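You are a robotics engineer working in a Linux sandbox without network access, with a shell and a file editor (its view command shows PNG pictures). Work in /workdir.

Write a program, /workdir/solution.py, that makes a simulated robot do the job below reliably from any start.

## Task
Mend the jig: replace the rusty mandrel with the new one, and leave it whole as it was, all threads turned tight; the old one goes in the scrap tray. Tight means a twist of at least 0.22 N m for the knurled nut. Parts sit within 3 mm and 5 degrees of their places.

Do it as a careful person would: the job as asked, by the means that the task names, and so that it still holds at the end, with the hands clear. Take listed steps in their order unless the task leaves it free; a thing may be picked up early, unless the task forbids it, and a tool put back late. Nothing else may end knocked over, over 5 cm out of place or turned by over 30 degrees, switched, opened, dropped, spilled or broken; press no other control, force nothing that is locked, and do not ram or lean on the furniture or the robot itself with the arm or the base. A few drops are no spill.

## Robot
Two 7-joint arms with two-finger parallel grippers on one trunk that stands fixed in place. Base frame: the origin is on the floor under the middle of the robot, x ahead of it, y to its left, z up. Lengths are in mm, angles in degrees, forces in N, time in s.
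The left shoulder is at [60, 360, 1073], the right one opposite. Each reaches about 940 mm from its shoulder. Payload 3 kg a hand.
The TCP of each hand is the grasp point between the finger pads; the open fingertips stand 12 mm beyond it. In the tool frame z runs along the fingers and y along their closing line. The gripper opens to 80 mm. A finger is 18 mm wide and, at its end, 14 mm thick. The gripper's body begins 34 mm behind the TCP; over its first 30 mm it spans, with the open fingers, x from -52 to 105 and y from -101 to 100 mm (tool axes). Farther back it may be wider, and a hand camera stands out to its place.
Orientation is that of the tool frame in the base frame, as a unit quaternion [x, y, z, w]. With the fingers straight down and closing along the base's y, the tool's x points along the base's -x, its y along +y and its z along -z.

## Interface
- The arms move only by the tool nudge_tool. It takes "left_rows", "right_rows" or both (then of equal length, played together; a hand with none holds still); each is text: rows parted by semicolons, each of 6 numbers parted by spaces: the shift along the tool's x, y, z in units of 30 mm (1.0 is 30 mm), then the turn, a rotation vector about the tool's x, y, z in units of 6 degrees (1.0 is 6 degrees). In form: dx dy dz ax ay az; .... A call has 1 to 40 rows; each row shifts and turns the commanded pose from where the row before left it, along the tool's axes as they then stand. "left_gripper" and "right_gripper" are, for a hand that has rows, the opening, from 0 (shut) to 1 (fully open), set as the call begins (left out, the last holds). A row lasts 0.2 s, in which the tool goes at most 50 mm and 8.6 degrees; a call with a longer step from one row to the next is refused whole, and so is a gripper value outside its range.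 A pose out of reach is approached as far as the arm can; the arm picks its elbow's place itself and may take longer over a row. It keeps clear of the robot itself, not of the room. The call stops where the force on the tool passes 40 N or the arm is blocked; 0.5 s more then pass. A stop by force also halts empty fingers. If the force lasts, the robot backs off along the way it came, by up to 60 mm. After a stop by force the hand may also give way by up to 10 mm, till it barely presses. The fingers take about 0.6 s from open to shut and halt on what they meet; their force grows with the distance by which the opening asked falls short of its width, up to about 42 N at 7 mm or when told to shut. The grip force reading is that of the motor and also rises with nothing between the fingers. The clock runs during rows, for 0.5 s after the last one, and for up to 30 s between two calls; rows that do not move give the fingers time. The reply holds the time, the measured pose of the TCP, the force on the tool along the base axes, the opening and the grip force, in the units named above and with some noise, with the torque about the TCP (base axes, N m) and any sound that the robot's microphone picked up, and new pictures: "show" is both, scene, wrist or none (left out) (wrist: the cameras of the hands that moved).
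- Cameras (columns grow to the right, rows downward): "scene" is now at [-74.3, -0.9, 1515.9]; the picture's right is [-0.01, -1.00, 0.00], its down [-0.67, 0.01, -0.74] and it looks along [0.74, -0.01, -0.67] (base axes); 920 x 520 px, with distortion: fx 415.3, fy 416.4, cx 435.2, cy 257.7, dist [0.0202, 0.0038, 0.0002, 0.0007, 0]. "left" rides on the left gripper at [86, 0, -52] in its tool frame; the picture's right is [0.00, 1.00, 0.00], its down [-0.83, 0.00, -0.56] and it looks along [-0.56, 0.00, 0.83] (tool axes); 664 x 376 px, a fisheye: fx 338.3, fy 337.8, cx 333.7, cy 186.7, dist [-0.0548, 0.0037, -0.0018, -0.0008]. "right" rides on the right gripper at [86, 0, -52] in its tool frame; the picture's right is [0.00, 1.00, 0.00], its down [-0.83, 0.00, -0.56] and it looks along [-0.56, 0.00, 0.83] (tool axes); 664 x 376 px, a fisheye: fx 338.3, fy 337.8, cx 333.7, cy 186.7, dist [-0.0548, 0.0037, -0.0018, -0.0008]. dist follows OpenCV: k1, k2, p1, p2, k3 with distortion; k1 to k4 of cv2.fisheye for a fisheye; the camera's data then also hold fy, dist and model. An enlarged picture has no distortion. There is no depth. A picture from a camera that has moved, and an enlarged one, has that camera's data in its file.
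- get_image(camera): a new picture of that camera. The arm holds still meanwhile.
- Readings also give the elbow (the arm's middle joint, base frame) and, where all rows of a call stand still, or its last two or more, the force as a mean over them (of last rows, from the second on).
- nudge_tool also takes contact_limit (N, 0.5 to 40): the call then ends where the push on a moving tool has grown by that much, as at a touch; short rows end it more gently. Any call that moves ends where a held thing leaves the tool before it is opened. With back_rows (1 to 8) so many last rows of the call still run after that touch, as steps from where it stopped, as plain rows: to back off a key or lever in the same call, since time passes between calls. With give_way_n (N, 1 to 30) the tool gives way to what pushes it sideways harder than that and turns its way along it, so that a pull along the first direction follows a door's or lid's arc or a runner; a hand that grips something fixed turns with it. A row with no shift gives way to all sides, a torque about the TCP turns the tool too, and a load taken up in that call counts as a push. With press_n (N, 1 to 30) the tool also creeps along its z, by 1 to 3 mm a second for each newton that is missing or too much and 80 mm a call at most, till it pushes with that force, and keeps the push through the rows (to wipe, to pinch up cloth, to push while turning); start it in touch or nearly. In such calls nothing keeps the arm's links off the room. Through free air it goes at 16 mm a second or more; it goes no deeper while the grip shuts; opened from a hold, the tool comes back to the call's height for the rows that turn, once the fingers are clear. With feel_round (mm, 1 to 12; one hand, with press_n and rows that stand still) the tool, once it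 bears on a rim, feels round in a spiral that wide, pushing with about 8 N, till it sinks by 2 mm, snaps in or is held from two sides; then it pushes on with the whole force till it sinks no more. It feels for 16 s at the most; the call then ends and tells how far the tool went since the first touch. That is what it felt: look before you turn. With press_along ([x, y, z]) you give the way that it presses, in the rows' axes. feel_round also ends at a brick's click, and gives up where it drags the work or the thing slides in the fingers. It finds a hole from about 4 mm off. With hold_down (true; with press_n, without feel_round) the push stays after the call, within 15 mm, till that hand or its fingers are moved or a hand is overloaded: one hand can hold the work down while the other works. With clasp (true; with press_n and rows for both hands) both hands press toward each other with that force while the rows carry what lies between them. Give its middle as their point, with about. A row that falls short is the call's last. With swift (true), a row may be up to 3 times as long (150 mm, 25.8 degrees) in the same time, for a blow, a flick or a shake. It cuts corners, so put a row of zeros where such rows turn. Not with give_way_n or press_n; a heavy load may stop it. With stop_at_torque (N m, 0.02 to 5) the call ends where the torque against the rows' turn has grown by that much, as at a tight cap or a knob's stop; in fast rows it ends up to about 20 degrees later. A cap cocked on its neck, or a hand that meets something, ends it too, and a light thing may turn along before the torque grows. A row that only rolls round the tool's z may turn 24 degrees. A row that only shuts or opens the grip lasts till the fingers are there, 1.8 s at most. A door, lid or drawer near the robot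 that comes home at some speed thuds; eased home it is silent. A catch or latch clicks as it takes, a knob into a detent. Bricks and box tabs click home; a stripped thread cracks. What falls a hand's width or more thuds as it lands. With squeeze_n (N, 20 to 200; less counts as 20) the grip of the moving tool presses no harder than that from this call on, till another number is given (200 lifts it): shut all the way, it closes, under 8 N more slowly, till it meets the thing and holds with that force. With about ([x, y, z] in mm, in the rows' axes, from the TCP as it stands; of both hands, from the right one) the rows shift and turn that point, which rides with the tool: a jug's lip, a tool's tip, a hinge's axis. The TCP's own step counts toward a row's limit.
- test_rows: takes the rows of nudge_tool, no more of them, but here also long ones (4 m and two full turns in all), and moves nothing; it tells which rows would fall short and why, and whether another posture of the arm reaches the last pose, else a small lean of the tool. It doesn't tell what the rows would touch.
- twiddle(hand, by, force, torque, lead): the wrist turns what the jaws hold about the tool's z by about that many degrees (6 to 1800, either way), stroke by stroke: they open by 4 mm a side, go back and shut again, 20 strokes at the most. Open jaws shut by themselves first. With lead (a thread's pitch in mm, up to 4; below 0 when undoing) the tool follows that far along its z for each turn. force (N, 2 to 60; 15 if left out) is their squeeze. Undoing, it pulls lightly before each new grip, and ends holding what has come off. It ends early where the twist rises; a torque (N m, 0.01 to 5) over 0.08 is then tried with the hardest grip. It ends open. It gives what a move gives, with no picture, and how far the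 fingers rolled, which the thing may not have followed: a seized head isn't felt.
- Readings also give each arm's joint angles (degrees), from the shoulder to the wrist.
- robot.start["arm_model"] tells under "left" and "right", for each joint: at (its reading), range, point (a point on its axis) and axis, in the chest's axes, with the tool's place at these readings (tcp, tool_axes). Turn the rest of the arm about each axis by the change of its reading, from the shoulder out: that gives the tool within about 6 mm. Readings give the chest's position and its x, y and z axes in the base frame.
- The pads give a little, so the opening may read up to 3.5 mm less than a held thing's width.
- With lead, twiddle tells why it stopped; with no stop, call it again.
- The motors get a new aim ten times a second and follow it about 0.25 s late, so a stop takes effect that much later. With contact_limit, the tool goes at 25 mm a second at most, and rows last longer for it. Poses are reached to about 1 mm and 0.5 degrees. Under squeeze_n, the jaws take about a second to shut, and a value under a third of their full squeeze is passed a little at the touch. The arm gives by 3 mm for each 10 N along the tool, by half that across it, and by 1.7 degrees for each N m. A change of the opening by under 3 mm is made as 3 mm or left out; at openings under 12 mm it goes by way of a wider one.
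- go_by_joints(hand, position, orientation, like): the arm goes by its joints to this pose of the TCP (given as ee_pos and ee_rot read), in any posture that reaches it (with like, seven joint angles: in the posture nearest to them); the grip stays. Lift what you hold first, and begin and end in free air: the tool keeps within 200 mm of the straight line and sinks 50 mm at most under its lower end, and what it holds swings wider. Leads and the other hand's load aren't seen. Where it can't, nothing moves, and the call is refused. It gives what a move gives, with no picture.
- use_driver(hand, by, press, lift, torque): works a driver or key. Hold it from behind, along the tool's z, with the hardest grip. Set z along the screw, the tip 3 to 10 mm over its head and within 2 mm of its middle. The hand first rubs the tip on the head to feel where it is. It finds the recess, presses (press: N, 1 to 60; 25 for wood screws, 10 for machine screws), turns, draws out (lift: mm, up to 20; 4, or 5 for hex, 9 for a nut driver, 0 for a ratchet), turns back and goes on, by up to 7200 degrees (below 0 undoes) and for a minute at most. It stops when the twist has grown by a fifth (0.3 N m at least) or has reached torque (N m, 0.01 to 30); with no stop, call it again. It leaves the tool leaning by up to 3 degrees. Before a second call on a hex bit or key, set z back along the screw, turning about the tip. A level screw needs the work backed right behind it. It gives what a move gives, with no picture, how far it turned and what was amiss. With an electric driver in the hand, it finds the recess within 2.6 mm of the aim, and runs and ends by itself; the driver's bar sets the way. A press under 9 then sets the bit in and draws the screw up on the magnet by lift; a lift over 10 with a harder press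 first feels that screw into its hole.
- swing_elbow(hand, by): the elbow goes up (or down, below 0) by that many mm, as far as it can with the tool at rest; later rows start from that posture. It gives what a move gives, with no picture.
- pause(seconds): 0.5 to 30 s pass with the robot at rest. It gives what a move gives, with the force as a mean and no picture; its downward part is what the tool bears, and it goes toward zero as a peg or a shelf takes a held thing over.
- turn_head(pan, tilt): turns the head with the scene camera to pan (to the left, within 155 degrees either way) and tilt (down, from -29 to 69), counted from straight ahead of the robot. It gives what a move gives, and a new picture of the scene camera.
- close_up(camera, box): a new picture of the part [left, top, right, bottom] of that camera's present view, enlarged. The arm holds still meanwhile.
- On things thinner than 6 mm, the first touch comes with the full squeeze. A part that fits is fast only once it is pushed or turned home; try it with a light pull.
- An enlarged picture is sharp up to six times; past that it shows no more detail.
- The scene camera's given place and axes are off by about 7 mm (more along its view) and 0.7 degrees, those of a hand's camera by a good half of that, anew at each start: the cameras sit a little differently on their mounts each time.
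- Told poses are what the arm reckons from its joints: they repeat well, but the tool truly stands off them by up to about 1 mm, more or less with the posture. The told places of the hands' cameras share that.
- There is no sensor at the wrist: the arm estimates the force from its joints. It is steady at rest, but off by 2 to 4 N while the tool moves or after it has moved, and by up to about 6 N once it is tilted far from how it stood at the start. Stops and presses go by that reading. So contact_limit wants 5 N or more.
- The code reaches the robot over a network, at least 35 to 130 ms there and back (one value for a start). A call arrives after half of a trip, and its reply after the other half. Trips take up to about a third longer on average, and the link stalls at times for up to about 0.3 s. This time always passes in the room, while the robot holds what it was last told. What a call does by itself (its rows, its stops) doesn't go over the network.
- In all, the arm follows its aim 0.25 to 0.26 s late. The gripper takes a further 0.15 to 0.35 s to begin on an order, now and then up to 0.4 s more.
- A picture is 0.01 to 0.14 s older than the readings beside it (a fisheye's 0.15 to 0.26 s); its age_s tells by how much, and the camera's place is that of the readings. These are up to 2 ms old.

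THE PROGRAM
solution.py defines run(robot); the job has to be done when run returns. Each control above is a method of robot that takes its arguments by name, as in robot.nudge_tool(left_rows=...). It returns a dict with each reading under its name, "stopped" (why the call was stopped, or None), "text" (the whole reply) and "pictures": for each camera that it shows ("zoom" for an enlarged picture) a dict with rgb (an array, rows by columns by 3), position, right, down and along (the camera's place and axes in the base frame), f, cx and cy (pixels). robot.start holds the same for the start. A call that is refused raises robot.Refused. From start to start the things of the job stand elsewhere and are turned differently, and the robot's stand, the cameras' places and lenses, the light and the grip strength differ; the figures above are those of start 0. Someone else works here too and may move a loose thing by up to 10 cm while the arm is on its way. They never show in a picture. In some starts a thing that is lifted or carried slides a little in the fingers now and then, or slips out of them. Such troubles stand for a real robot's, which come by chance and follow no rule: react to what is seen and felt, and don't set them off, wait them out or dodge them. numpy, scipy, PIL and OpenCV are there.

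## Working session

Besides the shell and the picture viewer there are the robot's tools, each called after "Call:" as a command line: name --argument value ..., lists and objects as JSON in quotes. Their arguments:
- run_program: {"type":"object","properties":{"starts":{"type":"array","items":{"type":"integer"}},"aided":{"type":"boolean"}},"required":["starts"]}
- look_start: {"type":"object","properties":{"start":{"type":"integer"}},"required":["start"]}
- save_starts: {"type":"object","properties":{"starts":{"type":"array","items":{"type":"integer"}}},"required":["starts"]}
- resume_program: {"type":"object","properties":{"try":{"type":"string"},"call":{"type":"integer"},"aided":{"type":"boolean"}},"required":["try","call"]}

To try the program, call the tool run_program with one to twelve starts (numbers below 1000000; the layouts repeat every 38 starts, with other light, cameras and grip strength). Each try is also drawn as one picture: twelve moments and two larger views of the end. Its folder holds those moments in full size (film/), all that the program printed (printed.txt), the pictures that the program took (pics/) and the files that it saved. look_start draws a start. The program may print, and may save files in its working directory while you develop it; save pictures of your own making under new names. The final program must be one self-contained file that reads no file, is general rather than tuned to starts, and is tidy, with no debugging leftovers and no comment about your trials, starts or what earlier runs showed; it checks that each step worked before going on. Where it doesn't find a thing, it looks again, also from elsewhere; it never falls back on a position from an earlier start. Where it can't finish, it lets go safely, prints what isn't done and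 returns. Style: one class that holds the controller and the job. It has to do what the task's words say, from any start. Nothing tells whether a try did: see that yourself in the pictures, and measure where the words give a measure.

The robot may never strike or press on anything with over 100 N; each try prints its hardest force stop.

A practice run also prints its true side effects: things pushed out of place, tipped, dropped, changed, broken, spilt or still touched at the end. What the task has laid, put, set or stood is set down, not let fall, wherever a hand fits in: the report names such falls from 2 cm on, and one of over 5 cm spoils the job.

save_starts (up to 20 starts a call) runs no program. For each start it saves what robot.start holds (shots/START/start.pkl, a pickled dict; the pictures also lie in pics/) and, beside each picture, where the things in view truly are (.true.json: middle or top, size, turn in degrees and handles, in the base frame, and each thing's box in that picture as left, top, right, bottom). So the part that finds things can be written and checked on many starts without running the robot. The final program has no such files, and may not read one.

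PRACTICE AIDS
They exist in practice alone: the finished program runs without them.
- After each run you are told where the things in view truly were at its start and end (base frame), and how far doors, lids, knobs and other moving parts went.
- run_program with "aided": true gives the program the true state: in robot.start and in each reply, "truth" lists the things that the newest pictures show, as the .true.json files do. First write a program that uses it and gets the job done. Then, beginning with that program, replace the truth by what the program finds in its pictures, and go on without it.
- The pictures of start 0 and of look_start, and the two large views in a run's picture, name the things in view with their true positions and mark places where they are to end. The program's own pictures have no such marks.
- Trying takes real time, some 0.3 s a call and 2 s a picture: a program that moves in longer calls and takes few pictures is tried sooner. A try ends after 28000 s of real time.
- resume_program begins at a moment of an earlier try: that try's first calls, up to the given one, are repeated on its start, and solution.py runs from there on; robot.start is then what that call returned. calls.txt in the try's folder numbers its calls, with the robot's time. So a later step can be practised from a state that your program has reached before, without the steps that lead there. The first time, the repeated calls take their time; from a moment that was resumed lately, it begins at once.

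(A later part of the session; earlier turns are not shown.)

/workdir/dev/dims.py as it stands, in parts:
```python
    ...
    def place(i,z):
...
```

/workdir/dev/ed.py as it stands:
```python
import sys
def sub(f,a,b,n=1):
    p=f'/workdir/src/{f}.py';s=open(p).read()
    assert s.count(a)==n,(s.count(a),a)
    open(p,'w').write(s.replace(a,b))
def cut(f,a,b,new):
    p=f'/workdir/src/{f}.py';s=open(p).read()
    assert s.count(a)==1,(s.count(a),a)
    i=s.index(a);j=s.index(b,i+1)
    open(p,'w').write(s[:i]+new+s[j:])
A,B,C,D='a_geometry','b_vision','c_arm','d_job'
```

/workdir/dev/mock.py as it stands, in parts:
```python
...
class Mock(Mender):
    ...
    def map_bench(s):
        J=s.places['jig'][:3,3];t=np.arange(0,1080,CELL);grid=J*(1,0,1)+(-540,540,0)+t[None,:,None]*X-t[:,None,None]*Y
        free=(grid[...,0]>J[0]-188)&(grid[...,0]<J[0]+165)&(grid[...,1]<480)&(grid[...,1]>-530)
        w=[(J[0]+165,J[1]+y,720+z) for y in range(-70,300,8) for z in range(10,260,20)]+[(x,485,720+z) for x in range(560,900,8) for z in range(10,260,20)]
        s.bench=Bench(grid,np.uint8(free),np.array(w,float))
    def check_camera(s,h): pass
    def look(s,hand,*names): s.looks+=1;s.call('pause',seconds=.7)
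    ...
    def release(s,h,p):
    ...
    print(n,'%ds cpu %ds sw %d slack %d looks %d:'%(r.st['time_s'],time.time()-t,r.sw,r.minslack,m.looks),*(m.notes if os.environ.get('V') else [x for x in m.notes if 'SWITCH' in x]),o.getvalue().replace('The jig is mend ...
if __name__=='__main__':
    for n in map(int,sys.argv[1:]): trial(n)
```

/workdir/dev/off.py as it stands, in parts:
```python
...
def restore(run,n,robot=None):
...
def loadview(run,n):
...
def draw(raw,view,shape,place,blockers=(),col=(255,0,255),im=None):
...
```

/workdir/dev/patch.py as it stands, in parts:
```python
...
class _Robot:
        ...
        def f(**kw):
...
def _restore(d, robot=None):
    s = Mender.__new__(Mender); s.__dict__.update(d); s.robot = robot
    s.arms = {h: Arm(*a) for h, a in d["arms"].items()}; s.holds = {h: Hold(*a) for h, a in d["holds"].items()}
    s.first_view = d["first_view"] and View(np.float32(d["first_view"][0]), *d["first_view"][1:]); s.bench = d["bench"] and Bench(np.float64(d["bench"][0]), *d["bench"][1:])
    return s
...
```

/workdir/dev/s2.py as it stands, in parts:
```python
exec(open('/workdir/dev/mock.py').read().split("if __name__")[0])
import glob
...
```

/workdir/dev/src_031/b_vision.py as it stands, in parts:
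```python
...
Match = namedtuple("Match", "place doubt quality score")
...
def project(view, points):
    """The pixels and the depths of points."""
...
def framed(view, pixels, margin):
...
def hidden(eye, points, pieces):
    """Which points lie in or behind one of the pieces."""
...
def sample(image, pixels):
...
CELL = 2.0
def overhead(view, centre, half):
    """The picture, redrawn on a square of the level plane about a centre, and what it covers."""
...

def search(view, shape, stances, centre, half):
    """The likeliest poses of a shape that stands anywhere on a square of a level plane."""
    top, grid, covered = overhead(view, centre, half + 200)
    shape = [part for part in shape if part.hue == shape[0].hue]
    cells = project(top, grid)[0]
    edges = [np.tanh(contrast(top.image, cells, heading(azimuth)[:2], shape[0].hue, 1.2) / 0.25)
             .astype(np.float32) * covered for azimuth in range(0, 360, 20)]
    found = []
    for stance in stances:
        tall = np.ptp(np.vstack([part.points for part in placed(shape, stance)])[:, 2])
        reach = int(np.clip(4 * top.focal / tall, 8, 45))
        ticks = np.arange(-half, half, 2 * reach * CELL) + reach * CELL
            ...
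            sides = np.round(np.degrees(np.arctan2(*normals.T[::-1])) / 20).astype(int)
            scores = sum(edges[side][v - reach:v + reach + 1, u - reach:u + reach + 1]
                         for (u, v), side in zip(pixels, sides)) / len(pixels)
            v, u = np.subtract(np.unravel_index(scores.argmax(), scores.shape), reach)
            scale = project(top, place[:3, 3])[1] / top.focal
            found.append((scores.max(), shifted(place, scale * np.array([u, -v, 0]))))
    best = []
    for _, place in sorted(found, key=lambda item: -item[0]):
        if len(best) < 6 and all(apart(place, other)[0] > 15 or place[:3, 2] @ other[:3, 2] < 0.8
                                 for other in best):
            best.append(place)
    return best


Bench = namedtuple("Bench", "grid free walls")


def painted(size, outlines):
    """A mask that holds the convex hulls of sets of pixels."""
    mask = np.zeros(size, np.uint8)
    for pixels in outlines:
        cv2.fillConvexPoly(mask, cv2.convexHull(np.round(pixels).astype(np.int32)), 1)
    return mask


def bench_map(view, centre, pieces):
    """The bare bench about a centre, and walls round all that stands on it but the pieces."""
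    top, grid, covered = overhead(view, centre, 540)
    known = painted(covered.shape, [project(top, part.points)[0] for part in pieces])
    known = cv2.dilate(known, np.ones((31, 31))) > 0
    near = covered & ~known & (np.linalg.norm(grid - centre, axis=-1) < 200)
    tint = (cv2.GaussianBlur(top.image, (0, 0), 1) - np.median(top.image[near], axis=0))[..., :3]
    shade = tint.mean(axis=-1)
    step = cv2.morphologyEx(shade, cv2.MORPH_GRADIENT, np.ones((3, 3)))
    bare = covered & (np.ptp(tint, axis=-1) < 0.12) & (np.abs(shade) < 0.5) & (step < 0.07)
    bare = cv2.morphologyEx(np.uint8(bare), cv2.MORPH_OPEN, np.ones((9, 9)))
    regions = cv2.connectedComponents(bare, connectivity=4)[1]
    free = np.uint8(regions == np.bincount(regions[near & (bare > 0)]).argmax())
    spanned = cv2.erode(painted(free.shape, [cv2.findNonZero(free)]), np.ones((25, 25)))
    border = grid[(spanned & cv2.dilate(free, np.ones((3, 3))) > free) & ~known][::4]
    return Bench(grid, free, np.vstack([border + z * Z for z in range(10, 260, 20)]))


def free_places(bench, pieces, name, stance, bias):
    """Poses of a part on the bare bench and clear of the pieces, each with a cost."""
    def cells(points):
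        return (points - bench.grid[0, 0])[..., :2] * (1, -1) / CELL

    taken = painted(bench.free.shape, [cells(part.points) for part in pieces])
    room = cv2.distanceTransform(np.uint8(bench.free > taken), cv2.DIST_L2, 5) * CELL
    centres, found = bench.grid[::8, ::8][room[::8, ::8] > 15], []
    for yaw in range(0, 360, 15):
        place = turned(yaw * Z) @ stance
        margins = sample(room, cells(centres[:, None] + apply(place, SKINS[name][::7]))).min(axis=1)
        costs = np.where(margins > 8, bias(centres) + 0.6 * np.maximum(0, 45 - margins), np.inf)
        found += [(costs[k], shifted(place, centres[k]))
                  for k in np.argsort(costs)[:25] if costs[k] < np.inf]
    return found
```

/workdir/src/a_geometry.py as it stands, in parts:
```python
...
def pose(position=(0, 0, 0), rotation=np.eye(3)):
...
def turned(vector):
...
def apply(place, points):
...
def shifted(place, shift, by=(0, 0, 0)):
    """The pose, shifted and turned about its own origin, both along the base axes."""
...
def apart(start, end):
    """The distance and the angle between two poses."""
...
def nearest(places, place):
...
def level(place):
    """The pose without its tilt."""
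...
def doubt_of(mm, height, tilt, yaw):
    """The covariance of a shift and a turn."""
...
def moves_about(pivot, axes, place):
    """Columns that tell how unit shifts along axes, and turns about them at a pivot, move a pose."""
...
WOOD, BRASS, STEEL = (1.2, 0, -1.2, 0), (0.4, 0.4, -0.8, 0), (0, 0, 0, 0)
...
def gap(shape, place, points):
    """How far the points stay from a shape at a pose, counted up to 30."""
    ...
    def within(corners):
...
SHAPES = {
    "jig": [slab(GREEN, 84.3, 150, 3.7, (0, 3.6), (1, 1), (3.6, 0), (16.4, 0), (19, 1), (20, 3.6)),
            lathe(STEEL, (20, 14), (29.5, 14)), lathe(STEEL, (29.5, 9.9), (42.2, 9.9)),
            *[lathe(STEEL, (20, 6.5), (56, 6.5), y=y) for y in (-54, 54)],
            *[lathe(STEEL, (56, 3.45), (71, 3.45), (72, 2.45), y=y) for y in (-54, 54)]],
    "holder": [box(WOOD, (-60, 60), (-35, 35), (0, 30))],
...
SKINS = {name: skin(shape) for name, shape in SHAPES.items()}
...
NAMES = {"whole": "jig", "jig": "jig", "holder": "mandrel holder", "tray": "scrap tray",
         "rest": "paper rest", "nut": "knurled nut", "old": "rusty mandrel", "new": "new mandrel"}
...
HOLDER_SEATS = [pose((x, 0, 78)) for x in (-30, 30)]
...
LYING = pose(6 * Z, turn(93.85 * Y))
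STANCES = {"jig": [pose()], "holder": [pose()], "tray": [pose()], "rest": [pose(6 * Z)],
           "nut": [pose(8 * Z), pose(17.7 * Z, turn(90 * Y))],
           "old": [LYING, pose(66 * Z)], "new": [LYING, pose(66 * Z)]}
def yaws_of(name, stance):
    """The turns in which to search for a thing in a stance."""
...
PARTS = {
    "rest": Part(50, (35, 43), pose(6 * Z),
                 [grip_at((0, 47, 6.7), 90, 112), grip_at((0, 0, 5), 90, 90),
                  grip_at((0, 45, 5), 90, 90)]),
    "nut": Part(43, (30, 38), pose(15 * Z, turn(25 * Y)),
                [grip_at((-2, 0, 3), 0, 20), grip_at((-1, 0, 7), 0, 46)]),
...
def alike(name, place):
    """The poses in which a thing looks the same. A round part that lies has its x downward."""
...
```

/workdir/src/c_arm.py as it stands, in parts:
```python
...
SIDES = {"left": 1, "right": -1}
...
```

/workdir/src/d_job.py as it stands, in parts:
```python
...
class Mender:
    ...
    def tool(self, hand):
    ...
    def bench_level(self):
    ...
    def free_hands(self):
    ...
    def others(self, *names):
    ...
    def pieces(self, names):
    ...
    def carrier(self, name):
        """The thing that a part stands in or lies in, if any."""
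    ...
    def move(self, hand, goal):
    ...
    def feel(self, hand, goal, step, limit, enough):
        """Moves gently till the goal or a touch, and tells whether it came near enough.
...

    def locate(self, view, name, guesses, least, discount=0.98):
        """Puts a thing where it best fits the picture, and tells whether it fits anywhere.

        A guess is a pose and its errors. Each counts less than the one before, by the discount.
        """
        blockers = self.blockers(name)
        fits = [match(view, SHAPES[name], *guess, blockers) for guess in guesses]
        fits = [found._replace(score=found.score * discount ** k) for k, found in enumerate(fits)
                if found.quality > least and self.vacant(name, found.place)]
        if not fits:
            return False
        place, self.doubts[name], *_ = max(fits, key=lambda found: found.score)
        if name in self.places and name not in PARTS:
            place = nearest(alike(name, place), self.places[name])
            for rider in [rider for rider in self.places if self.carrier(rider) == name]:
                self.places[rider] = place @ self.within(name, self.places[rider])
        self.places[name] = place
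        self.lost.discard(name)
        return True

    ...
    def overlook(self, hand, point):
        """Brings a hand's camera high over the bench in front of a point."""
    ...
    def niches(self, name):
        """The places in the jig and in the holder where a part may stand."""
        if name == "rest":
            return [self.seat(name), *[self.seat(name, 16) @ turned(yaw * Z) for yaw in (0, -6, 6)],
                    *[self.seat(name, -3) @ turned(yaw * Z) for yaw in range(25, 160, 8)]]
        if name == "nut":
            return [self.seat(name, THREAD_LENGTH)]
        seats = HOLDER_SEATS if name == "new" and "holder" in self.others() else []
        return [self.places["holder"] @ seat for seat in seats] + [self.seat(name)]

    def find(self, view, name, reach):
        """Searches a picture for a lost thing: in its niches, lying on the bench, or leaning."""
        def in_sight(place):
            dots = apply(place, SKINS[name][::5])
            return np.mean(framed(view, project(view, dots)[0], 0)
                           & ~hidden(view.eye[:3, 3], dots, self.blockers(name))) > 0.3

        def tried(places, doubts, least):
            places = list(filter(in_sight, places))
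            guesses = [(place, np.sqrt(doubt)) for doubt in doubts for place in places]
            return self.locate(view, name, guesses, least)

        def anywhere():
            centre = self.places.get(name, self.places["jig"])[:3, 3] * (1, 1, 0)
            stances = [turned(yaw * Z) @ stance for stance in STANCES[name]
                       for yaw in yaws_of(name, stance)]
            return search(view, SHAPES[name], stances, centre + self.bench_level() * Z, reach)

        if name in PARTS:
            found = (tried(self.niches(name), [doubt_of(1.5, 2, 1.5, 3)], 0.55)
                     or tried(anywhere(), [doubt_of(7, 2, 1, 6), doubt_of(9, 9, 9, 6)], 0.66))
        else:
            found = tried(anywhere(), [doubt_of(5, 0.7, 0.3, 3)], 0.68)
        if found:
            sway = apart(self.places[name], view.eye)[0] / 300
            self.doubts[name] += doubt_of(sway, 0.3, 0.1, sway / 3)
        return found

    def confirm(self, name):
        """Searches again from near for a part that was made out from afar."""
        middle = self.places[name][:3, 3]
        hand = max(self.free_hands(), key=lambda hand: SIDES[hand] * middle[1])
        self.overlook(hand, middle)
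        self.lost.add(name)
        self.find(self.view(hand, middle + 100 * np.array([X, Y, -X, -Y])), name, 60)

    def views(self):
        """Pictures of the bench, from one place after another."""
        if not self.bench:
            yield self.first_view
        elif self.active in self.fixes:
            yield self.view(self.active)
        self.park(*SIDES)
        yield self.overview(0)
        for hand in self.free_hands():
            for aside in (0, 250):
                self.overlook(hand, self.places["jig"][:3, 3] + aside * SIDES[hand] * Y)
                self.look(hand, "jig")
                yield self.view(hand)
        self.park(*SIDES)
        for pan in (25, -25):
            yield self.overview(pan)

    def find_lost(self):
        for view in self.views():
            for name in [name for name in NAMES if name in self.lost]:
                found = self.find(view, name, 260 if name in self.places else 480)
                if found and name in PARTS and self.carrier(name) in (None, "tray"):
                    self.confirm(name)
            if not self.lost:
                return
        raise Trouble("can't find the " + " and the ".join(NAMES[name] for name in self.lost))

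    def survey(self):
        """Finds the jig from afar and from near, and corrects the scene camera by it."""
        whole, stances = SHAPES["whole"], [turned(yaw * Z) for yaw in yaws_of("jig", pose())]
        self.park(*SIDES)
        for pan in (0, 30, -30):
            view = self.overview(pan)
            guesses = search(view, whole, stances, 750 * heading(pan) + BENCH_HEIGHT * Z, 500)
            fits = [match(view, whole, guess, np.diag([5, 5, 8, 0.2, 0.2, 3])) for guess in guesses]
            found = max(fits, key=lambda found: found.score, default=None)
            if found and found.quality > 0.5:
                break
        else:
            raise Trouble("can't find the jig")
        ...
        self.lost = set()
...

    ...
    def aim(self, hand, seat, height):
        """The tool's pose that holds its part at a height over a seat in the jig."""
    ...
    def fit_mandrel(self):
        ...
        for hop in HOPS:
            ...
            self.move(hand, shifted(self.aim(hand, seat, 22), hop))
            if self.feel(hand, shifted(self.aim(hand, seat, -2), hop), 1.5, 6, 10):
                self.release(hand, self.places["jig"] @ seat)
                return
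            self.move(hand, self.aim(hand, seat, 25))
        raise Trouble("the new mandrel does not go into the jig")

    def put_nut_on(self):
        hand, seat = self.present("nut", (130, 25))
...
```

```bash
cd /workdir && cat > dev/d8.py <<'EOF'
exec(open('/workdir/dev/off.py').read())
import glob,os,re
R=[]
for d in sorted(glob.glob('runs/03[14]_*')):
    run=d[5:];log=open(d+'/log.txt').read().split('\n')
    ns=[int(l[:3]) for l in log if ' locate new OK' in l]
    prev=None
    for n in ns:
        if not os.path.exists(f'{d}/v{n:03d}.pkl'): continue
        raw,it=loadview(run,n);info=loadview.info
        if len(it)==2 and it[0][1][0].hue==WOOD:
            H=Match(*it[0][5]).place;M=Match(*it[1][5]).place
            seat=min([H@s for s in HOLDER_SEATS],key=lambda p:apart(p,M)[0]);prev=(seat,M,np.array(info['truth']['new']['centre']));continue
        h=[h for h,v in info['holds'].items() if v[0]=='new']
        if not h or not prev or len(it)!=3: continue
        h=h[0];tool=info['tools'][h];first=info['holds'][h][2];t=np.array(info['truth']['new']['centre'])
        J=Match(*it[0][5]).place;tj=np.array([round((J[0,3]-35)/50)*50+35,round((J[1,3]-20)/50)*50+20,720]);ej=J[:3,3]-tj
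        seat,M,t0=prev
        Mf=nearest(alike('new',M),M)
        p0=tool@np.linalg.inv(first)
        tg=None
        # grip as it would be with the seat as the belief: shift in the tool's frame at the time of the grasp
        R.append((run,n,it[1],tool,p0,t,ej,seat[:3,3]-t0,M[:3,3]-t0,Match(*it[1][5]).place))
        if len([r for r in R if r[0]==run])==1: print(run,'standing: seat err',seat[:3,3]-t0,'fit err',M[:3,3]-t0,'| held prior',p0[:3,3]-t,'fit',Match(*it[1][5]).place[:3,3]-t,'jig',ej)
pickle.dump([(r[0],r[1],*r[3:]) for r in R],open('/tmp/heldnew.pkl','wb'))
EOF
python dev/d8.py
```

```text
031_start0 standing: seat err [ 0.6 -0.3  0.7] fit err [ 1.4 -1.1 -0.4] | held prior [ 2.1  0.  -1. ] fit [0.  0.1 0.2] jig [ 0.5 -0.6  0.6]
031_start16 standing: seat err [-0.3 -2.3  0.1] fit err [ 0.8 -2.7 -0.2] | held prior [ 1.2 -1.5 -0.6] fit [ 0.3 -1.3  1.5] jig [-0.2 -1.9  0.4]
031_start2 standing: seat err [0.5 0.9 1.7] fit err [2.4 0.2 2. ] | held prior [2.8 0.1 0.8] fit [1.9 0.9 2.7] jig [0.1 0.7 1.6]
031_start22 standing: seat err [ 0.7 -0.3  1. ] fit err [ 1.3 -0.1  0.4] | held prior [ 0.9 -0.3 -0.7] fit [-0.1 -0.6  1.6] jig [-0.4 -1.2  0.6]
031_start23 standing: seat err [-1.   0.3  0.8] fit err [-1.2  0.4  1. ] | held prior [-1.6 -1.3  1.1] fit [-1.7 -0.3  0.4] jig [-2.  -0.6  0.3]
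031_start24 standing: seat err [-0.   0.7  0.9] fit err [0.1 0.6 0.7] | held prior [-0.3  0.4  0.6] fit [0.2 0.3 0.2] jig [-0.  -0.   0.7]
031_start3 standing: seat err [0.  0.1 2.4] fit err [ 0.  -0.1  2.2] | held prior [-0.9 -1.1  2.4] fit [-1.2  0.5  0.1] jig [0.2 1.4 1.9]
034_start39 standing: seat err [-0.4 -0.   0.2] fit err [ 0.1 -0.4 -0.1] | held prior [ 1.5 -0.4 -0.8] fit [ 1.1 -0.5  0. ] jig [-0.6 -1.3  0.3]
034_start42 standing: seat err [ 0.9 -0.6  1.9] fit err [ 0.5 -0.2  1.9] | held prior [-0.4 -0.4  1.6] fit [-0.9 -0.9  1.8] jig [ 0.3 -0.5  1.7]
034_start43 standing: seat err [-0.2 -0.7  1.5] fit err [-0.4 -0.1  2. ] | held prior [-0.2 -1.2  4.4] fit [-0.7 -1.1  4.5] jig [ 0.6 -0.7  1.4]
034_start44 standing: seat err [-1.1 -0.4  0.2] fit err [-0.3 -0.8 -0.9] | held prior [ 0.7 -0.1 -0.6] fit [-0.3  0.3  0.8] jig [-0.8 -0.1  0.8]
034_start45 standing: seat err [ 0.3 -1.1 -1.8] fit err [ 0.1 -0.8 -2.3] | held prior [ 0.5  0.2 -3. ] fit [-0.5 -0.4 -2.8] jig [-0.3 -0.4 -1.7]
034_start46 standing: seat err [ 0.5 -0.1  1.2] fit err [-2.2  1.4  2. ] | held prior [-3.1 -0.4  2.2] fit [-1.1 -0.7  3.9] jig [ 0.2 -0.4  0.9]
034_start47 standing: seat err [-0.7  0.7  0.5] fit err [-0.6  1.   0.3] | held prior [-0.7  0.9 -0.2] fit [-0.9  0.1  0.1] jig [-1.5  0.2  0.1]
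034_start48 standing: seat err [ 1.6 -2.1  0.9] fit err [ 1.8 -1.7  0.6] | held prior [-0.3 -0.7  0.6] fit [-0.3 -4.   1.4] jig [ 1.2 -1.3  0.3]
034_start49 standing: seat err [-1.   1.2 -1. ] fit err [-0.7  1.1 -1.1] | held prior [-0.9 -0.2 -2.4] fit [-0.1  0.7 -0.4] jig [-1.8  0.9 -0.7]
034_start50 standing: seat err [0.3 0.8 1.4] fit err [0.2 0.7 1.1] | held prior [0.9 0.8 2.3] fit [-0.1  0.8  2.2] jig [-0.1  1.9  1.5]
034_start51 standing: seat err [-0.3 -0.4  0.9] fit err [ 0.1 -0.5  0.3] | held prior [-0.4 -0.   1.1] fit [-0.6  0.1  1.3] jig [-0.3 -1.1  0.7]
034_start53 standing: seat err [-0.1  0.4  0.9] fit err [-0.2  0.5  0.5] | held prior [-1.8  0.2 -0.7] fit [-0.8  0.4  1.1] jig [-0.8 -1.3  0.3]
```

```bash
cd /workdir && for d in runs/03[14]_*; do echo -n "${d:5}: "; awk '/===== fit_mandrel/{f=1} /===== put_nut_on/{f=0} f' $d/log.txt | grep "contact_limit': [69]" | sed 's/.*limit.: \([0-9]*\)} -> \[ *[-0-9.]* *[-0-9.]* *\([0-9.]*\).*F \(\[[^]]*\]\).*/\1:\2/' | tr '\n' ' '; echo; done; grep -h "TROUBLE" runs/034_*/log.txt | cut -c12- | sort | uniq -c
```

```text
031_start0: 6:818. 
031_start16: 6:817.5 
031_start2: 6:819. 
031_start22: 6:817.7 
031_start23: 6:819.7 
031_start24: 6:819.3 
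031_start3: 6:821.4 
031_start9: 
034_start39: 6:817.5 
034_start42: 6:820.3 
034_start43: 6:823.2 
034_start44: 6:836.3 9:836.4 6:818.7 
034_start45: 6:816.1 
034_start46: 6:820.6 
034_start47: 6:819.4 
034_start48: 6:819.8 
034_start49: 6:816.2 
034_start50: 6:820.4 
034_start51: 6:819.5 
034_start53: 6:817.8 
      5 TROUBLE can't find the new mandrel
      2 TROUBLE no hand can take the new mandrel
      2 TROUBLE the knurled nut slipped out of the fingers
      1 TROUBLE the new mandrel is not where it was expected
      2 TROUBLE the rusty mandrel slipped out of the fingers
```

```bash
cd /workdir && for d in 034_start43 034_start45 034_start50; do echo "## $d"; grep -B2 -A14 "slipped" runs/$d/log.txt | grep -v "swing\|=====" | sed 's/ sd \[[^]]*\]//; s/ q \[[^]]*\]//; s/ F \[[^]]*\]//' | cut -c1-230; done
```

```text
## 034_start43
 81  180.3 plan_held nut (23, 22, array([735.4, 409.6, 768.7]), 'z[ 81  47 -34] x[30 17 94]', array([  12,   47,  -12,  108, -138,   45,  -11])) 0.5s
 83  180.3    nudge l 40  -> [728.1 -29.3 817. ] w 9.2 stopped in row 4 (left hand): the held thing left the tool; the commanded pose is now the measured one
 83  182.2 TROUBLE the knurled nut slipped out of the fingers
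 84  182.2    nudge l 1 {'left_gripper': 0.25} -> [728.3 -29.2 816.9] w 20.5
 85  183.4    nudge l 6  -> [686.  -23.6 832.2] w 20.5
 88  189.0 locate nut OK [0.98] [735.  -30.  765.4] tilt 2.3 yaw 0.0 moved [47.6  8.6] err [-0.  -0.  -4.6] true yaw 24.0 tilt 0
 90  189.0    nudge l 7  -> [618.6 -17.6 852.7] w 20.5
 92  192.8 locate jig OK [0.77] [732.4 -29.8 718.3] tilt 0.3 yaw -0.2 moved [0.4 0.1] 
 92  192.8 locate nut OK [0.93] [734.4 -30.1 766.5] tilt 3.6 yaw -6.9 moved [2.2 3.3] err [-0.6 -0.1 -3.5] true yaw 24.0 tilt 0
 93  192.8    nudge l 1 {'left_gripper': 0.54} -> [618.6 -17.6 852.6] w 42.5
 95  195.3    nudge l 7  -> [689.  -24.4 790.2] w 42.5
 97  198.6 locate jig OK [0.78] [732.9 -29.9 718.5] tilt 0.3 yaw -0.1 moved [0.5 0.1] 
 97  198.6 locate nut OK [0.96] [733.5 -30.1 767.9] tilt 4.1 yaw -5.9 moved [1.7 1.1] err [-1.5 -0.1 -2.1] true yaw 24.0 tilt 0
 98  198.6    nudge l 1  -> [688.1 -25.6 791.5] w 42.5
## 034_start45
102  207.3 plan_held old (-18, 54, array([579.9,  35.6, 734.1]), 'z[  0  15 -99] x[  0 -99 -15]', array([  4,  55,  33, 101, -39,  30, -32])) 0.3s
104  207.3    nudge r 25  -> [652.9   3.6 800.7] w 0.0 stopped in row 15 (right hand): the held thing left the tool; the commanded pose is now the measured one
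104  211.2 TROUBLE the rusty mandrel slipped out of the fingers
105  211.2    nudge r 1 {'right_gripper': 0.14} -> [653.    3.3 800.7] w 11.1
106  212.4    nudge r 6  -> [625.   14.1 834.7] w 11.1
109  217.8 locate old FAIL [0.0] [633.0, -40.0, 726.0]
109  217.8 locate old OK [0.93, 0.56, 0.37, 0.58, 0.93, 0.4, 0.92, 0.81, 0.54, 0.84, 0.92, 0.42] [633.5 -39.6 725.7] tilt 93.8 yaw 104.8 moved [85.1 51.9] err [ 0.5  0.4 -0.3] true yaw -147.0 tilt 94
111  217.8    nudge r 19  -> [546.3 -88.2 958.5] w 11.1
113  231.8 locate old FAIL [] [633.0, -40.0, 726.0]
113  231.8 locate old OK [0.91, 0.91, 0.0, 0.0, 0.59, 0.94, 0.94, 0.0, 0.35, 0.63] [634.4 -40.6 725.6] tilt 92.9 yaw 104.1 moved [1.3 1.1] err [ 1.4 -0.6 -0.4] true yaw -147.0 tilt 94
113  231.8 plan_pick old (25, 'right', [0], 'z[  5  15 -99] x[ 25 -96 -14]', array([ -6,  56,  34, 102, -43,  29, -53])) 1.5s
115  231.8    nudge r 15  -> [626.2 -66.1 884.5] w 11.1
117  244.7 locate old OK [0.89] [634.3 -40.3 726.2] tilt 93.0 yaw 44.5 moved [0.7 0.4] err [ 1.3 -0.3  0.2] true yaw -147.0 tilt 94
117  244.7 plan_pick old (30, 'right', [0], 'z[  5  16 -99] x[ 26 -96 -14]', array([ -6,  56,  34, 102, -43,  29, -53])) 1.3s
--
243  475.6 plan_held old (32, 0, array([674.5, 230.6, 736.9]), 'z[   0    0 -100] x[-100   -1    0]', array([ 13,  45,  -1, 106,   1,  29,  11])) 0.3s
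245  475.6    nudge l 40  -> [579.2  65.9 760.7] w 0.0 stopped in row 4 (left hand): the held thing left the tool; the commanded pose is now the measured one
245  477.2 TROUBLE the rusty mandrel slipped out of the fingers
246  477.2    nudge l 1 {'left_gripper': 0.14} -> [579.2  65.8 760.9] w 11.1
247  478.2    nudge l 5  -> [579.1  66.2 806.3] w 11.1
250  483.4 locate old FAIL [] [580.0, 46.0, 726.0]
250  483.4 locate old OK [0.86, 0.76, 0.7, 0.68, 0.0, 0.53, 0.86, 0.61, 0.76, 0.6, 0.0, 0.61] [581.4  46.3 725.6] tilt 93.6 yaw 90.2 moved [28.3  0.6] err [ 1.4  0.3 -0.4] true yaw -162.0 tilt 94
252  483.4    nudge l 16  -> [495.7  98.4 961.3] w 11.1
254  499.2 locate old FAIL [] [580.0, 46.0, 726.0]
254  499.2 locate old OK [0.92, 0.92, 0.0, 0.38, 0.92, 0.0, 0.92, 0.92, 0.0, 0.37, 0.92, 0.0] [581.4  45.7 725.7] tilt 93.3 yaw 89.9 moved [0.6 0.4] err [ 1.4 -0.3 -0.3] true yaw -162.0 tilt 94
254  499.2 plan_pick old (52, 'left', [0], 'z[  0  14 -99] x[  0 -99 -14]', array([ 76,  60, -45, 103,  48,  46,  97])) 2.0s
255  499.2    nudge l 6  -> [ 495.7   98.6 1021.2] w 11.1
256  514.3    go_by l 1  -> [ 538.1   93.3 1021.4] w 11.1
257  516.8    go_by l 1  -> [ 581.2   20.4 1022.1] w 11.1
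## 034_start50
 78  170.1 plan_held nut (23, 22, array([733.7, 409.6, 769.7]), 'z[ 81  47 -34] x[30 17 94]', array([  12,   47,  -11,  109, -138,   45,  -11])) 0.2s
 80  170.1    nudge l 40  -> [733.3 -29.8 838.9] w 7.0 stopped in row 7 (left hand): the held thing left the tool; the commanded pose is now the measured one
 80  172.8 TROUBLE the knurled nut slipped out of the fingers
 81  172.8    nudge l 1 {'left_gripper': 0.23} -> [733.2 -29.9 838.8] w 18.1
 82  173.9    nudge l 6  -> [690.9 -24.3 854.4] w 18.1
 85  179.7 locate nut OK [1.0] [737.4 -29.2 770.1] tilt 2.4 yaw -0.7 moved [64.8  7.6] err [2.4 0.8 0.1] true yaw -13.0 tilt 0
 87  179.7    nudge l 7  -> [621.1 -17.2 858.5] w 18.1
 89  183.2 locate jig OK [0.8] [735.8 -29.3 721.2] tilt 0.3 yaw 0.2 moved [0.3 0.2] 
 89  183.2 locate nut OK [0.95] [736.8 -29.1 770.1] tilt 2.7 yaw -6.2 moved [1.  2.9] err [1.8 0.9 0.1] true yaw -13.0 tilt 0
 90  183.2    nudge l 1 {'left_gripper': 0.54} -> [621.  -17.4 858. ] w 43.0
 92  185.6    nudge l 7  -> [689.9 -24.1 792.2] w 43.0
 94  188.8 locate jig OK [0.8] [736.4 -29.2 721.1] tilt 0.2 yaw 0.2 moved [0.6 0.1] 
 94  188.8 locate nut OK [0.99] [736.3 -29.  771. ] tilt 2.7 yaw -6.6 moved [1.4 0.4] err [1.3 1.  1. ] true yaw -13.0 tilt 0
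 95  188.8    nudge l 1  -> [689.8 -24.2 793.6] w 43.0
```

```bash
cd /workdir && cat > /tmp/e.py <<'EOF'
exec(open('/workdir/dev/ed.py').read())
cut(D,'''    def locate(self, view, name''','''    def check_camera''','''    def locate(self, view, name, guesses, least, possible=lambda place: True):
        """Puts a thing where it best fits the picture, and tells whether it fits anywhere.

        A guess is a pose and its errors. The likelier guesses come first.
        """
        blockers = self.blockers(name)
        fits = [match(view, SHAPES[name], *guess, blockers) for guess in guesses]
        fits = [found._replace(score=found.score * 0.98 ** k) for k, found in enumerate(fits)
                if found.quality > least and possible(found.place)]
        if not fits:
            return False
        place, self.doubts[name], *_ = max(fits, key=lambda found: found.score)
        if name in self.places and name not in PARTS:
            place = nearest(alike(name, place), self.places[name])
            for rider in [rider for rider in self.places if self.carrier(rider) == name]:
                self.places[rider] = place @ self.within(name, self.places[rider])
        self.places[name] = place
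        self.lost.discard(name)
        if self.carrier(name) == "holder":
            seat = HOLDER_SEATS[int(self.within("holder", place)[0, 3] > 0)]
            self.places[name] = pose(apply(self.places["holder"], seat[:3, 3]), level(place)[:3, :3])
        return True

    def locate_held(self, view, hand):
        """Sees how a part sits in the fingers, where it may have slid down or swung."""
        hold, tool, best, least = self.holds[hand], self.tool(hand), None, 0.5
        for grip, down, swing in ((hold.grip, 2.5, 1.2), (hold.first, 6, 6)):
            place = tool @ np.linalg.inv(grip)
            axes = np.column_stack([np.cross(tool[:3, 1], place[:3, 2]), tool[:3, 1], place[:3, 2]])
            errors = moves_about(apply(tool, 3 * Z), axes, place) * (1.2, 0.5, down, 0.5, swing, 0.5)
            if least < 1 and (found := match(view, SHAPES[hold.name], place, errors,
                                             self.blockers(hold.name))).quality > least:
                best, least = found.place, found.quality + 0.15
        if best is not None:
            self.places[hold.name] = best
            self.holds[hand] = hold._replace(grip=self.within(hold.name, tool))

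''')
cut(D,'''        seats = HOLDER_SEATS if name == "new"''','''    def views(self)''','''        seats = HOLDER_SEATS if name == "new" and "holder" in self.others() else []
        taken = "jig" in (self.carrier(other) for other in self.others(name, "rest", "nut"))
        return [self.places["holder"] @ seat for seat in seats] + [self.seat(name)] * (not taken)

    def vacant(self, name, place):
        """Whether a thing can be at a place: over the bench, and not inside something else."""
        riders = [rider for rider in self.places if self.carrier(rider) == name]
        solids = self.pieces(self.others("tray", name, *riders))
        return ((not self.bench or over_bench(self.bench, place[:3, 3]))
                and gap(solids, pose(), apply(place, SKINS[name])) > -4)

    def find(self, view, name, centre, reach):
        """Searches a picture for a lost thing: in its niches, lying on something, or leaning."""
        def in_sight(place):
            dots = apply(place, SKINS[name][::5])
            return np.mean(framed(view, project(view, dots)[0], 0)
                           & ~hidden(view.eye[:3, 3], dots, self.blockers(name))) > 0.3

        def possible(place):
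            return (self.vacant(name, place) and in_sight(place)
                    and (name != "new" or looks_bright(view, place)))

        def raised(place):
            ray = view.eye[:3, 3] - place[:3, 3]
            heights = (0, 10, 20, 30) if name in PARTS else (0,)
            return next(filter(possible, (shifted(place, z * ray / ray[2]) for z in heights)), None)

        def tried(places, doubts, *terms):
            guesses = [(place, np.sqrt(doubt)) for doubt in doubts for place in places]
            return self.locate(view, name, guesses, *terms)

        def anywhere():
            stances = [turned(yaw * Z) @ stance for stance in STANCES[name]
                       for yaw in yaws_of(name, stance)]
            places = search(view, SHAPES[name], stances, centre, reach, self.pieces(self.others()))
            return [place for place in map(raised, places) if place is not None][:6]

        if name in PARTS:
            niches = list(filter(in_sight, self.niches(name)))
            found = (tried(niches, [doubt_of(1.5, 2, 1.5, 3)], 0.55) or tried(
                anywhere(), [doubt_of(7, 2, 1, 6), doubt_of(9, 9, 9, 6)], 0.66, possible))
        else:
            found = tried(anywhere(), [doubt_of(5, 0.7, 0.3, 3)], 0.68)
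        if found:
            sway = apart(self.places[name], view.eye)[0] / 300
            self.doubts[name] += doubt_of(sway, 0.3, 0.1, sway / 3)
        return found

    def confirm(self, name):
        """Searches again from near for a part that was made out from afar."""
        middle = np.r_[self.places[name][:2, 3], self.bench_level()]
        hand = max(self.free_hands(), key=lambda hand: SIDES[hand] * middle[1])
        self.overlook(hand, middle)
        self.lost.add(name)
        self.find(self.view(hand, middle + 100 * np.array([X, Y, -X, -Y])), name, middle, 60)

''')
cut(D,'''    def find_lost(self)''','''            if not self.lost:''','''    def find_lost(self):
        centre = self.places["jig"][:3, 3] * (1, 0, 1)
        for view in self.views():
            for name in [name for name in NAMES if name in self.lost]:
                found = self.find(view, name, centre, 480)
                if found and name in PARTS and self.carrier(name) in (None, "tray"):
                    self.confirm(name)
''')
sub(D,'''            fits = [match(view, whole, guess, np.diag([5, 5, 8, 0.2, 0.2, 3])) for guess in guesses]''','''            errors = np.sqrt(doubt_of(5, 8, 0.2, 3))
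            fits = [match(view, whole, guess, errors) for guess in guesses[:6]]''')
cut(D,'''            if self.feel(hand, shifted(self.aim(hand, seat, -2), hop)''','''            self.move(hand, self.aim(hand, seat, 25))''','''            if self.feel(hand, shifted(self.aim(hand, seat, -2), hop), 1.5, 6, 10):
                self.look(hand, "jig", "new")
                foot = apply(self.within("jig", self.places["new"]), -66 * Z)
                if np.hypot(*foot[:2]) < 9:
                    self.release(hand, self.places["jig"] @ seat)
                    return
''')
# vision
cut(B,'''def search(view''','''    shape = [part''','''def hull_of(pixels):
    return cv2.convexHull(np.round(pixels).astype(np.int32))


def search(view, shape, stances, centre, half, known=()):
    """The likeliest poses of a shape that stands anywhere on a square of a level plane.

    The outlines of known pieces don't count.
    """
    top, grid, covered = overhead(view, centre, half + 200)
    hulls = [hull_of(project(top, part.points)[0]) for part in known]
    covered = cv2.polylines(np.uint8(covered), hulls, True, 0, 4)
''')
sub(B,'''        if len(best) < 6 and all(''','''        if len(best) < 40 and all(''')
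sub(B,'''                                 for other in best):
            best.append(place)
    return best
''','''                                  for other in best):
            best.append(place)
    return best


def looks_bright(view, place):
    """Whether a mandrel at that place would be of bare steel: neither coloured nor black."""
    pixels = project(view, apply(place, np.outer(np.linspace(-40, 50, 20), Z)))[0]
    colours = sample(view.image, pixels[None])[0, :, :3]
    return np.median(np.ptp(colours, axis=1)) < 0.35 and np.median(colours) > 4.3
''')
sub(B,'''Bench = namedtuple("Bench", "grid free walls")''','''# Points on the bench's plane, masks of where it is bare and where it is known, and points in walls.
Bench = namedtuple("Bench", "grid free ground walls")''')
sub(B,'''        cv2.fillConvexPoly(mask, cv2.convexHull(np.round(pixels).astype(np.int32)), 1)''','''        cv2.fillConvexPoly(mask, hull_of(pixels), 1)''')
sub(B,'''    return Bench(grid, free, np.vstack([border + z * Z for z in range(10, 260, 20)]))
''','''    walls = np.vstack([border + z * Z for z in range(10, 260, 20)])
    return Bench(grid, free, cv2.dilate(free, np.ones((11, 11))) | known, walls)


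def cells_of(bench, points):
    return (points - bench.grid[0, 0])[..., :2] * (1, -1) / CELL


def over_bench(bench, point):
    return sample(bench.ground, cells_of(bench, point[None, None])).any()
''')
cut(B,'''    def cells(points):''','''    taken = ''','')
sub(B,'''[cells(part.points) for part in pieces]''','''[cells_of(bench, part.points) for part in pieces]''')
sub(B,'''        margins = sample(room, cells(centres[:, None] + apply(place, SKINS[name][::7]))).min(axis=1)
''','''        points = centres[:, None] + apply(place, SKINS[name][::7])
        margins = sample(room, cells_of(bench, points)).min(axis=1)
''')
EOF
python /tmp/e.py
python - <<'EOF'
for p in ('/workdir/dev/off.py','/workdir/dev/patch.py'):
    s=open(p).read()
    s=s.replace('*d["bench"][1:])','*(d["bench"][1:] if len(d["bench"])==4 else (d["bench"][1],cv2.dilate(d["bench"][1],np.ones((61,61))),d["bench"][2])))')
    open(p,'w').write(s)
p='/workdir/dev/mock.py';s=open(p).read();s=s.replace("np.uint8(free),np.array","np.uint8(free),np.uint8(free),np.array");open(p,'w').write(s)
EOF
cat > dev/d9.py <<'EOF'
exec(open('/workdir/dev/off.py').read())
def refind(run,sn,vn,name,reach=480,centre=None):
    m=restore(run,sn);raw,it=loadview(run,vn);info=loadview.info;view=it[0][0]
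    for h in SIDES:
        T=info['tools'][h];m.state[h+'_ee_pos']=T[:3,3];m.state[h+'_ee_rot']=Rotation.from_matrix(T[:3,:3]).as_quat()
    m.lost.add(name);fits=[]
    global match
    m0=match
    def mm(*a): r=m0(*a);fits.append(r);return r
    match=mm;t=time.time()
    ok=m.find(view,name,m.places['jig'][:3,3]*(1,0,1) if centre is None else centre,reach);match=m0
    tr=info['truth'].get(name)
    print(run,vn,name,ok,m.places[name][:3,3] if ok else '','true',tr and (tr['centre'],tr['tilt']),[(round(float(f.quality),2),int(np.linalg.norm(f.place[:3,3]-tr['centre'])) if tr else 0) for f in fits],'%.0fs'%(time.time()-t))
    return m,raw,view,fits
if __name__=='__main__':
  for v in (147,151,185,195): refind('034_start44',145,v,'new')
EOF
python dev/d9.py
```

```text
034_start44 147 new False  true ([839.0, -109.0, 726.0], 94) [(0.0, 227), (0.0, 179), (0.0, 137), (0.53, 315), (0.56, 335), (0.41, 392), (0.48, 299), (0.54, 518), (0.55, 509), (0.5, 309), (0.48, 327), (0.0, 405), (0.49, 304), (0.53, 498), (0.64, 505)] 12s
034_start44 151 new True [608.1 552.4 725.8] true ([839.0, -109.0, 726.0], 94) [(0.0, 227), (0.0, 179), (0.0, 137), (0.54, 721), (0.53, 720), (0.65, 743), (0.56, 254), (0.5, 238), (0.61, 701), (0.55, 723), (0.55, 719), (0.64, 745), (0.56, 254), (0.56, 233), (0.66, 700)] 12s
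034_start44 185 new True [1199.4 -220.2  725.5] true ([839.0, -109.0, 726.0], 94) [(0.0, 227), (0.0, 179), (0.0, 137), (0.44, 229), (0.43, 298), (0.52, 471), (0.52, 261), (0.67, 377), (0.0, 283), (0.65, 224), (0.41, 294), (0.0, 466), (0.53, 259), (0.55, 378), (0.0, 283)] 9s
034_start44 195 new True [1169.1  304.8  725.7] true ([839.0, -109.0, 726.0], 94) [(0.0, 227), (0.0, 179), (0.0, 137), (0.73, 536), (0.44, 180), (0.76, 529), (0.0, 129), (0.76, 519), (0.49, 183), (0.69, 534), (0.56, 205), (0.86, 533), (0.0, 129), (0.86, 514), (0.49, 197)] 7s
```

```bash
cd /workdir && cat > /tmp/d.py <<'EOF'
exec(open('/workdir/dev/off.py').read())
m=restore('034_start44',145);ims=[]
for vn in (147,151,185,195):
    raw,it=loadview('034_start44',vn);view=it[0][0]
    top,grid,cov=overhead(view,np.array([839,-109,720.]),130)
    r=np.clip(np.exp(top.image[...,:3])-15,0,255).astype(np.uint8)[:,:,::-1]
    ims.append(cv2.resize(r,None,fx=3,fy=3,interpolation=cv2.INTER_CUBIC))
    best=[]
    for yaw in range(0,360,10):
        g=pose((839,-109,720))@turned(yaw*Z)@LYING
        f=match(view,SHAPES['new'],g,np.sqrt(doubt_of(2,1,1,3)),m.blockers('new')) if yaw in(320,330,340,310,300) else None
        if f: best.append((yaw,round(float(f.quality),2)))
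    print(vn,view.focal,project(view,np.array([839,-109,720.]))[1],best)
cv2.imwrite('/tmp/a.png',np.hstack(ims))
EOF
python /tmp/d.py
```

```text
147 154.8 307.38893138612775 [(300, 0.52), (310, 0.52), (320, 0.48), (330, 0.49), (340, 0.0)]
151 826.5 1223.2744232315868 [(300, 0.61), (310, 0.63), (320, 0.51), (330, 0.47), (340, 0.0)]
185 154.8 394.6775805979548 [(300, 0.49), (310, 0.48), (320, 0.5), (330, 0.0), (340, 0.0)]
195 154.8 411.7049594650824 [(300, 0.53), (310, 0.53), (320, 0.51), (330, 0.43), (340, 0.0)]
```

View /tmp/a.png

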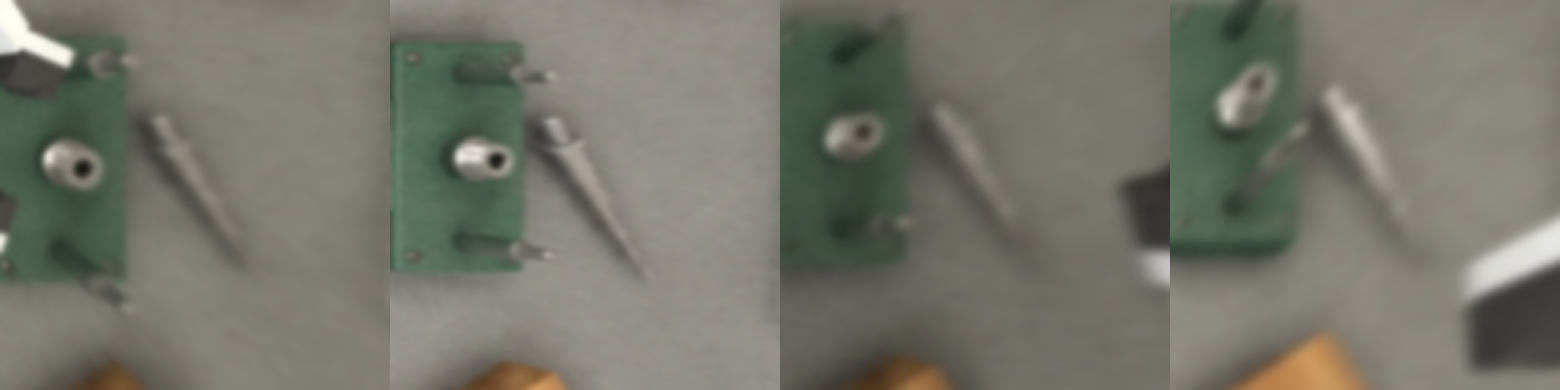

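```bash
cd /workdir && cat > /tmp/d.py <<'EOF'
exec(open('/workdir/dev/d9.py').read().split("if __name__")[0])
m,raw,view,fits=refind('034_start44',145,142,'new',150,np.array([760,-80,720.]))
print(view.focal,raw.shape)
f=max(fits,key=lambda f:f.score)
im=draw(raw,view,SHAPES['new'],f.place)[60:400,60:460]
top,grid,cov=overhead(view,np.array([839,-109,720.]),85)
cv2.imwrite('/tmp/a.png',cv2.resize(np.hstack([raw[60:400,60:460,::-1],im]),None,fx=1.8,fy=1.8))
EOF
python /tmp/d.py
```

```text
034_start44 142 new True [ 840.1 -108.9  724.3] true ([839.0, -109.0, 726.0], 94) [(0.0, 137), (0.89, 2), (0.37, 18), (0.43, 17), (0.39, 28), (0.0, 103), (0.62, 41), (0.9, 3), (0.43, 24), (0.43, 21), (0.39, 24), (0.37, 97), (0.76, 12)] 17s
547.6 (664, 664, 3)
```

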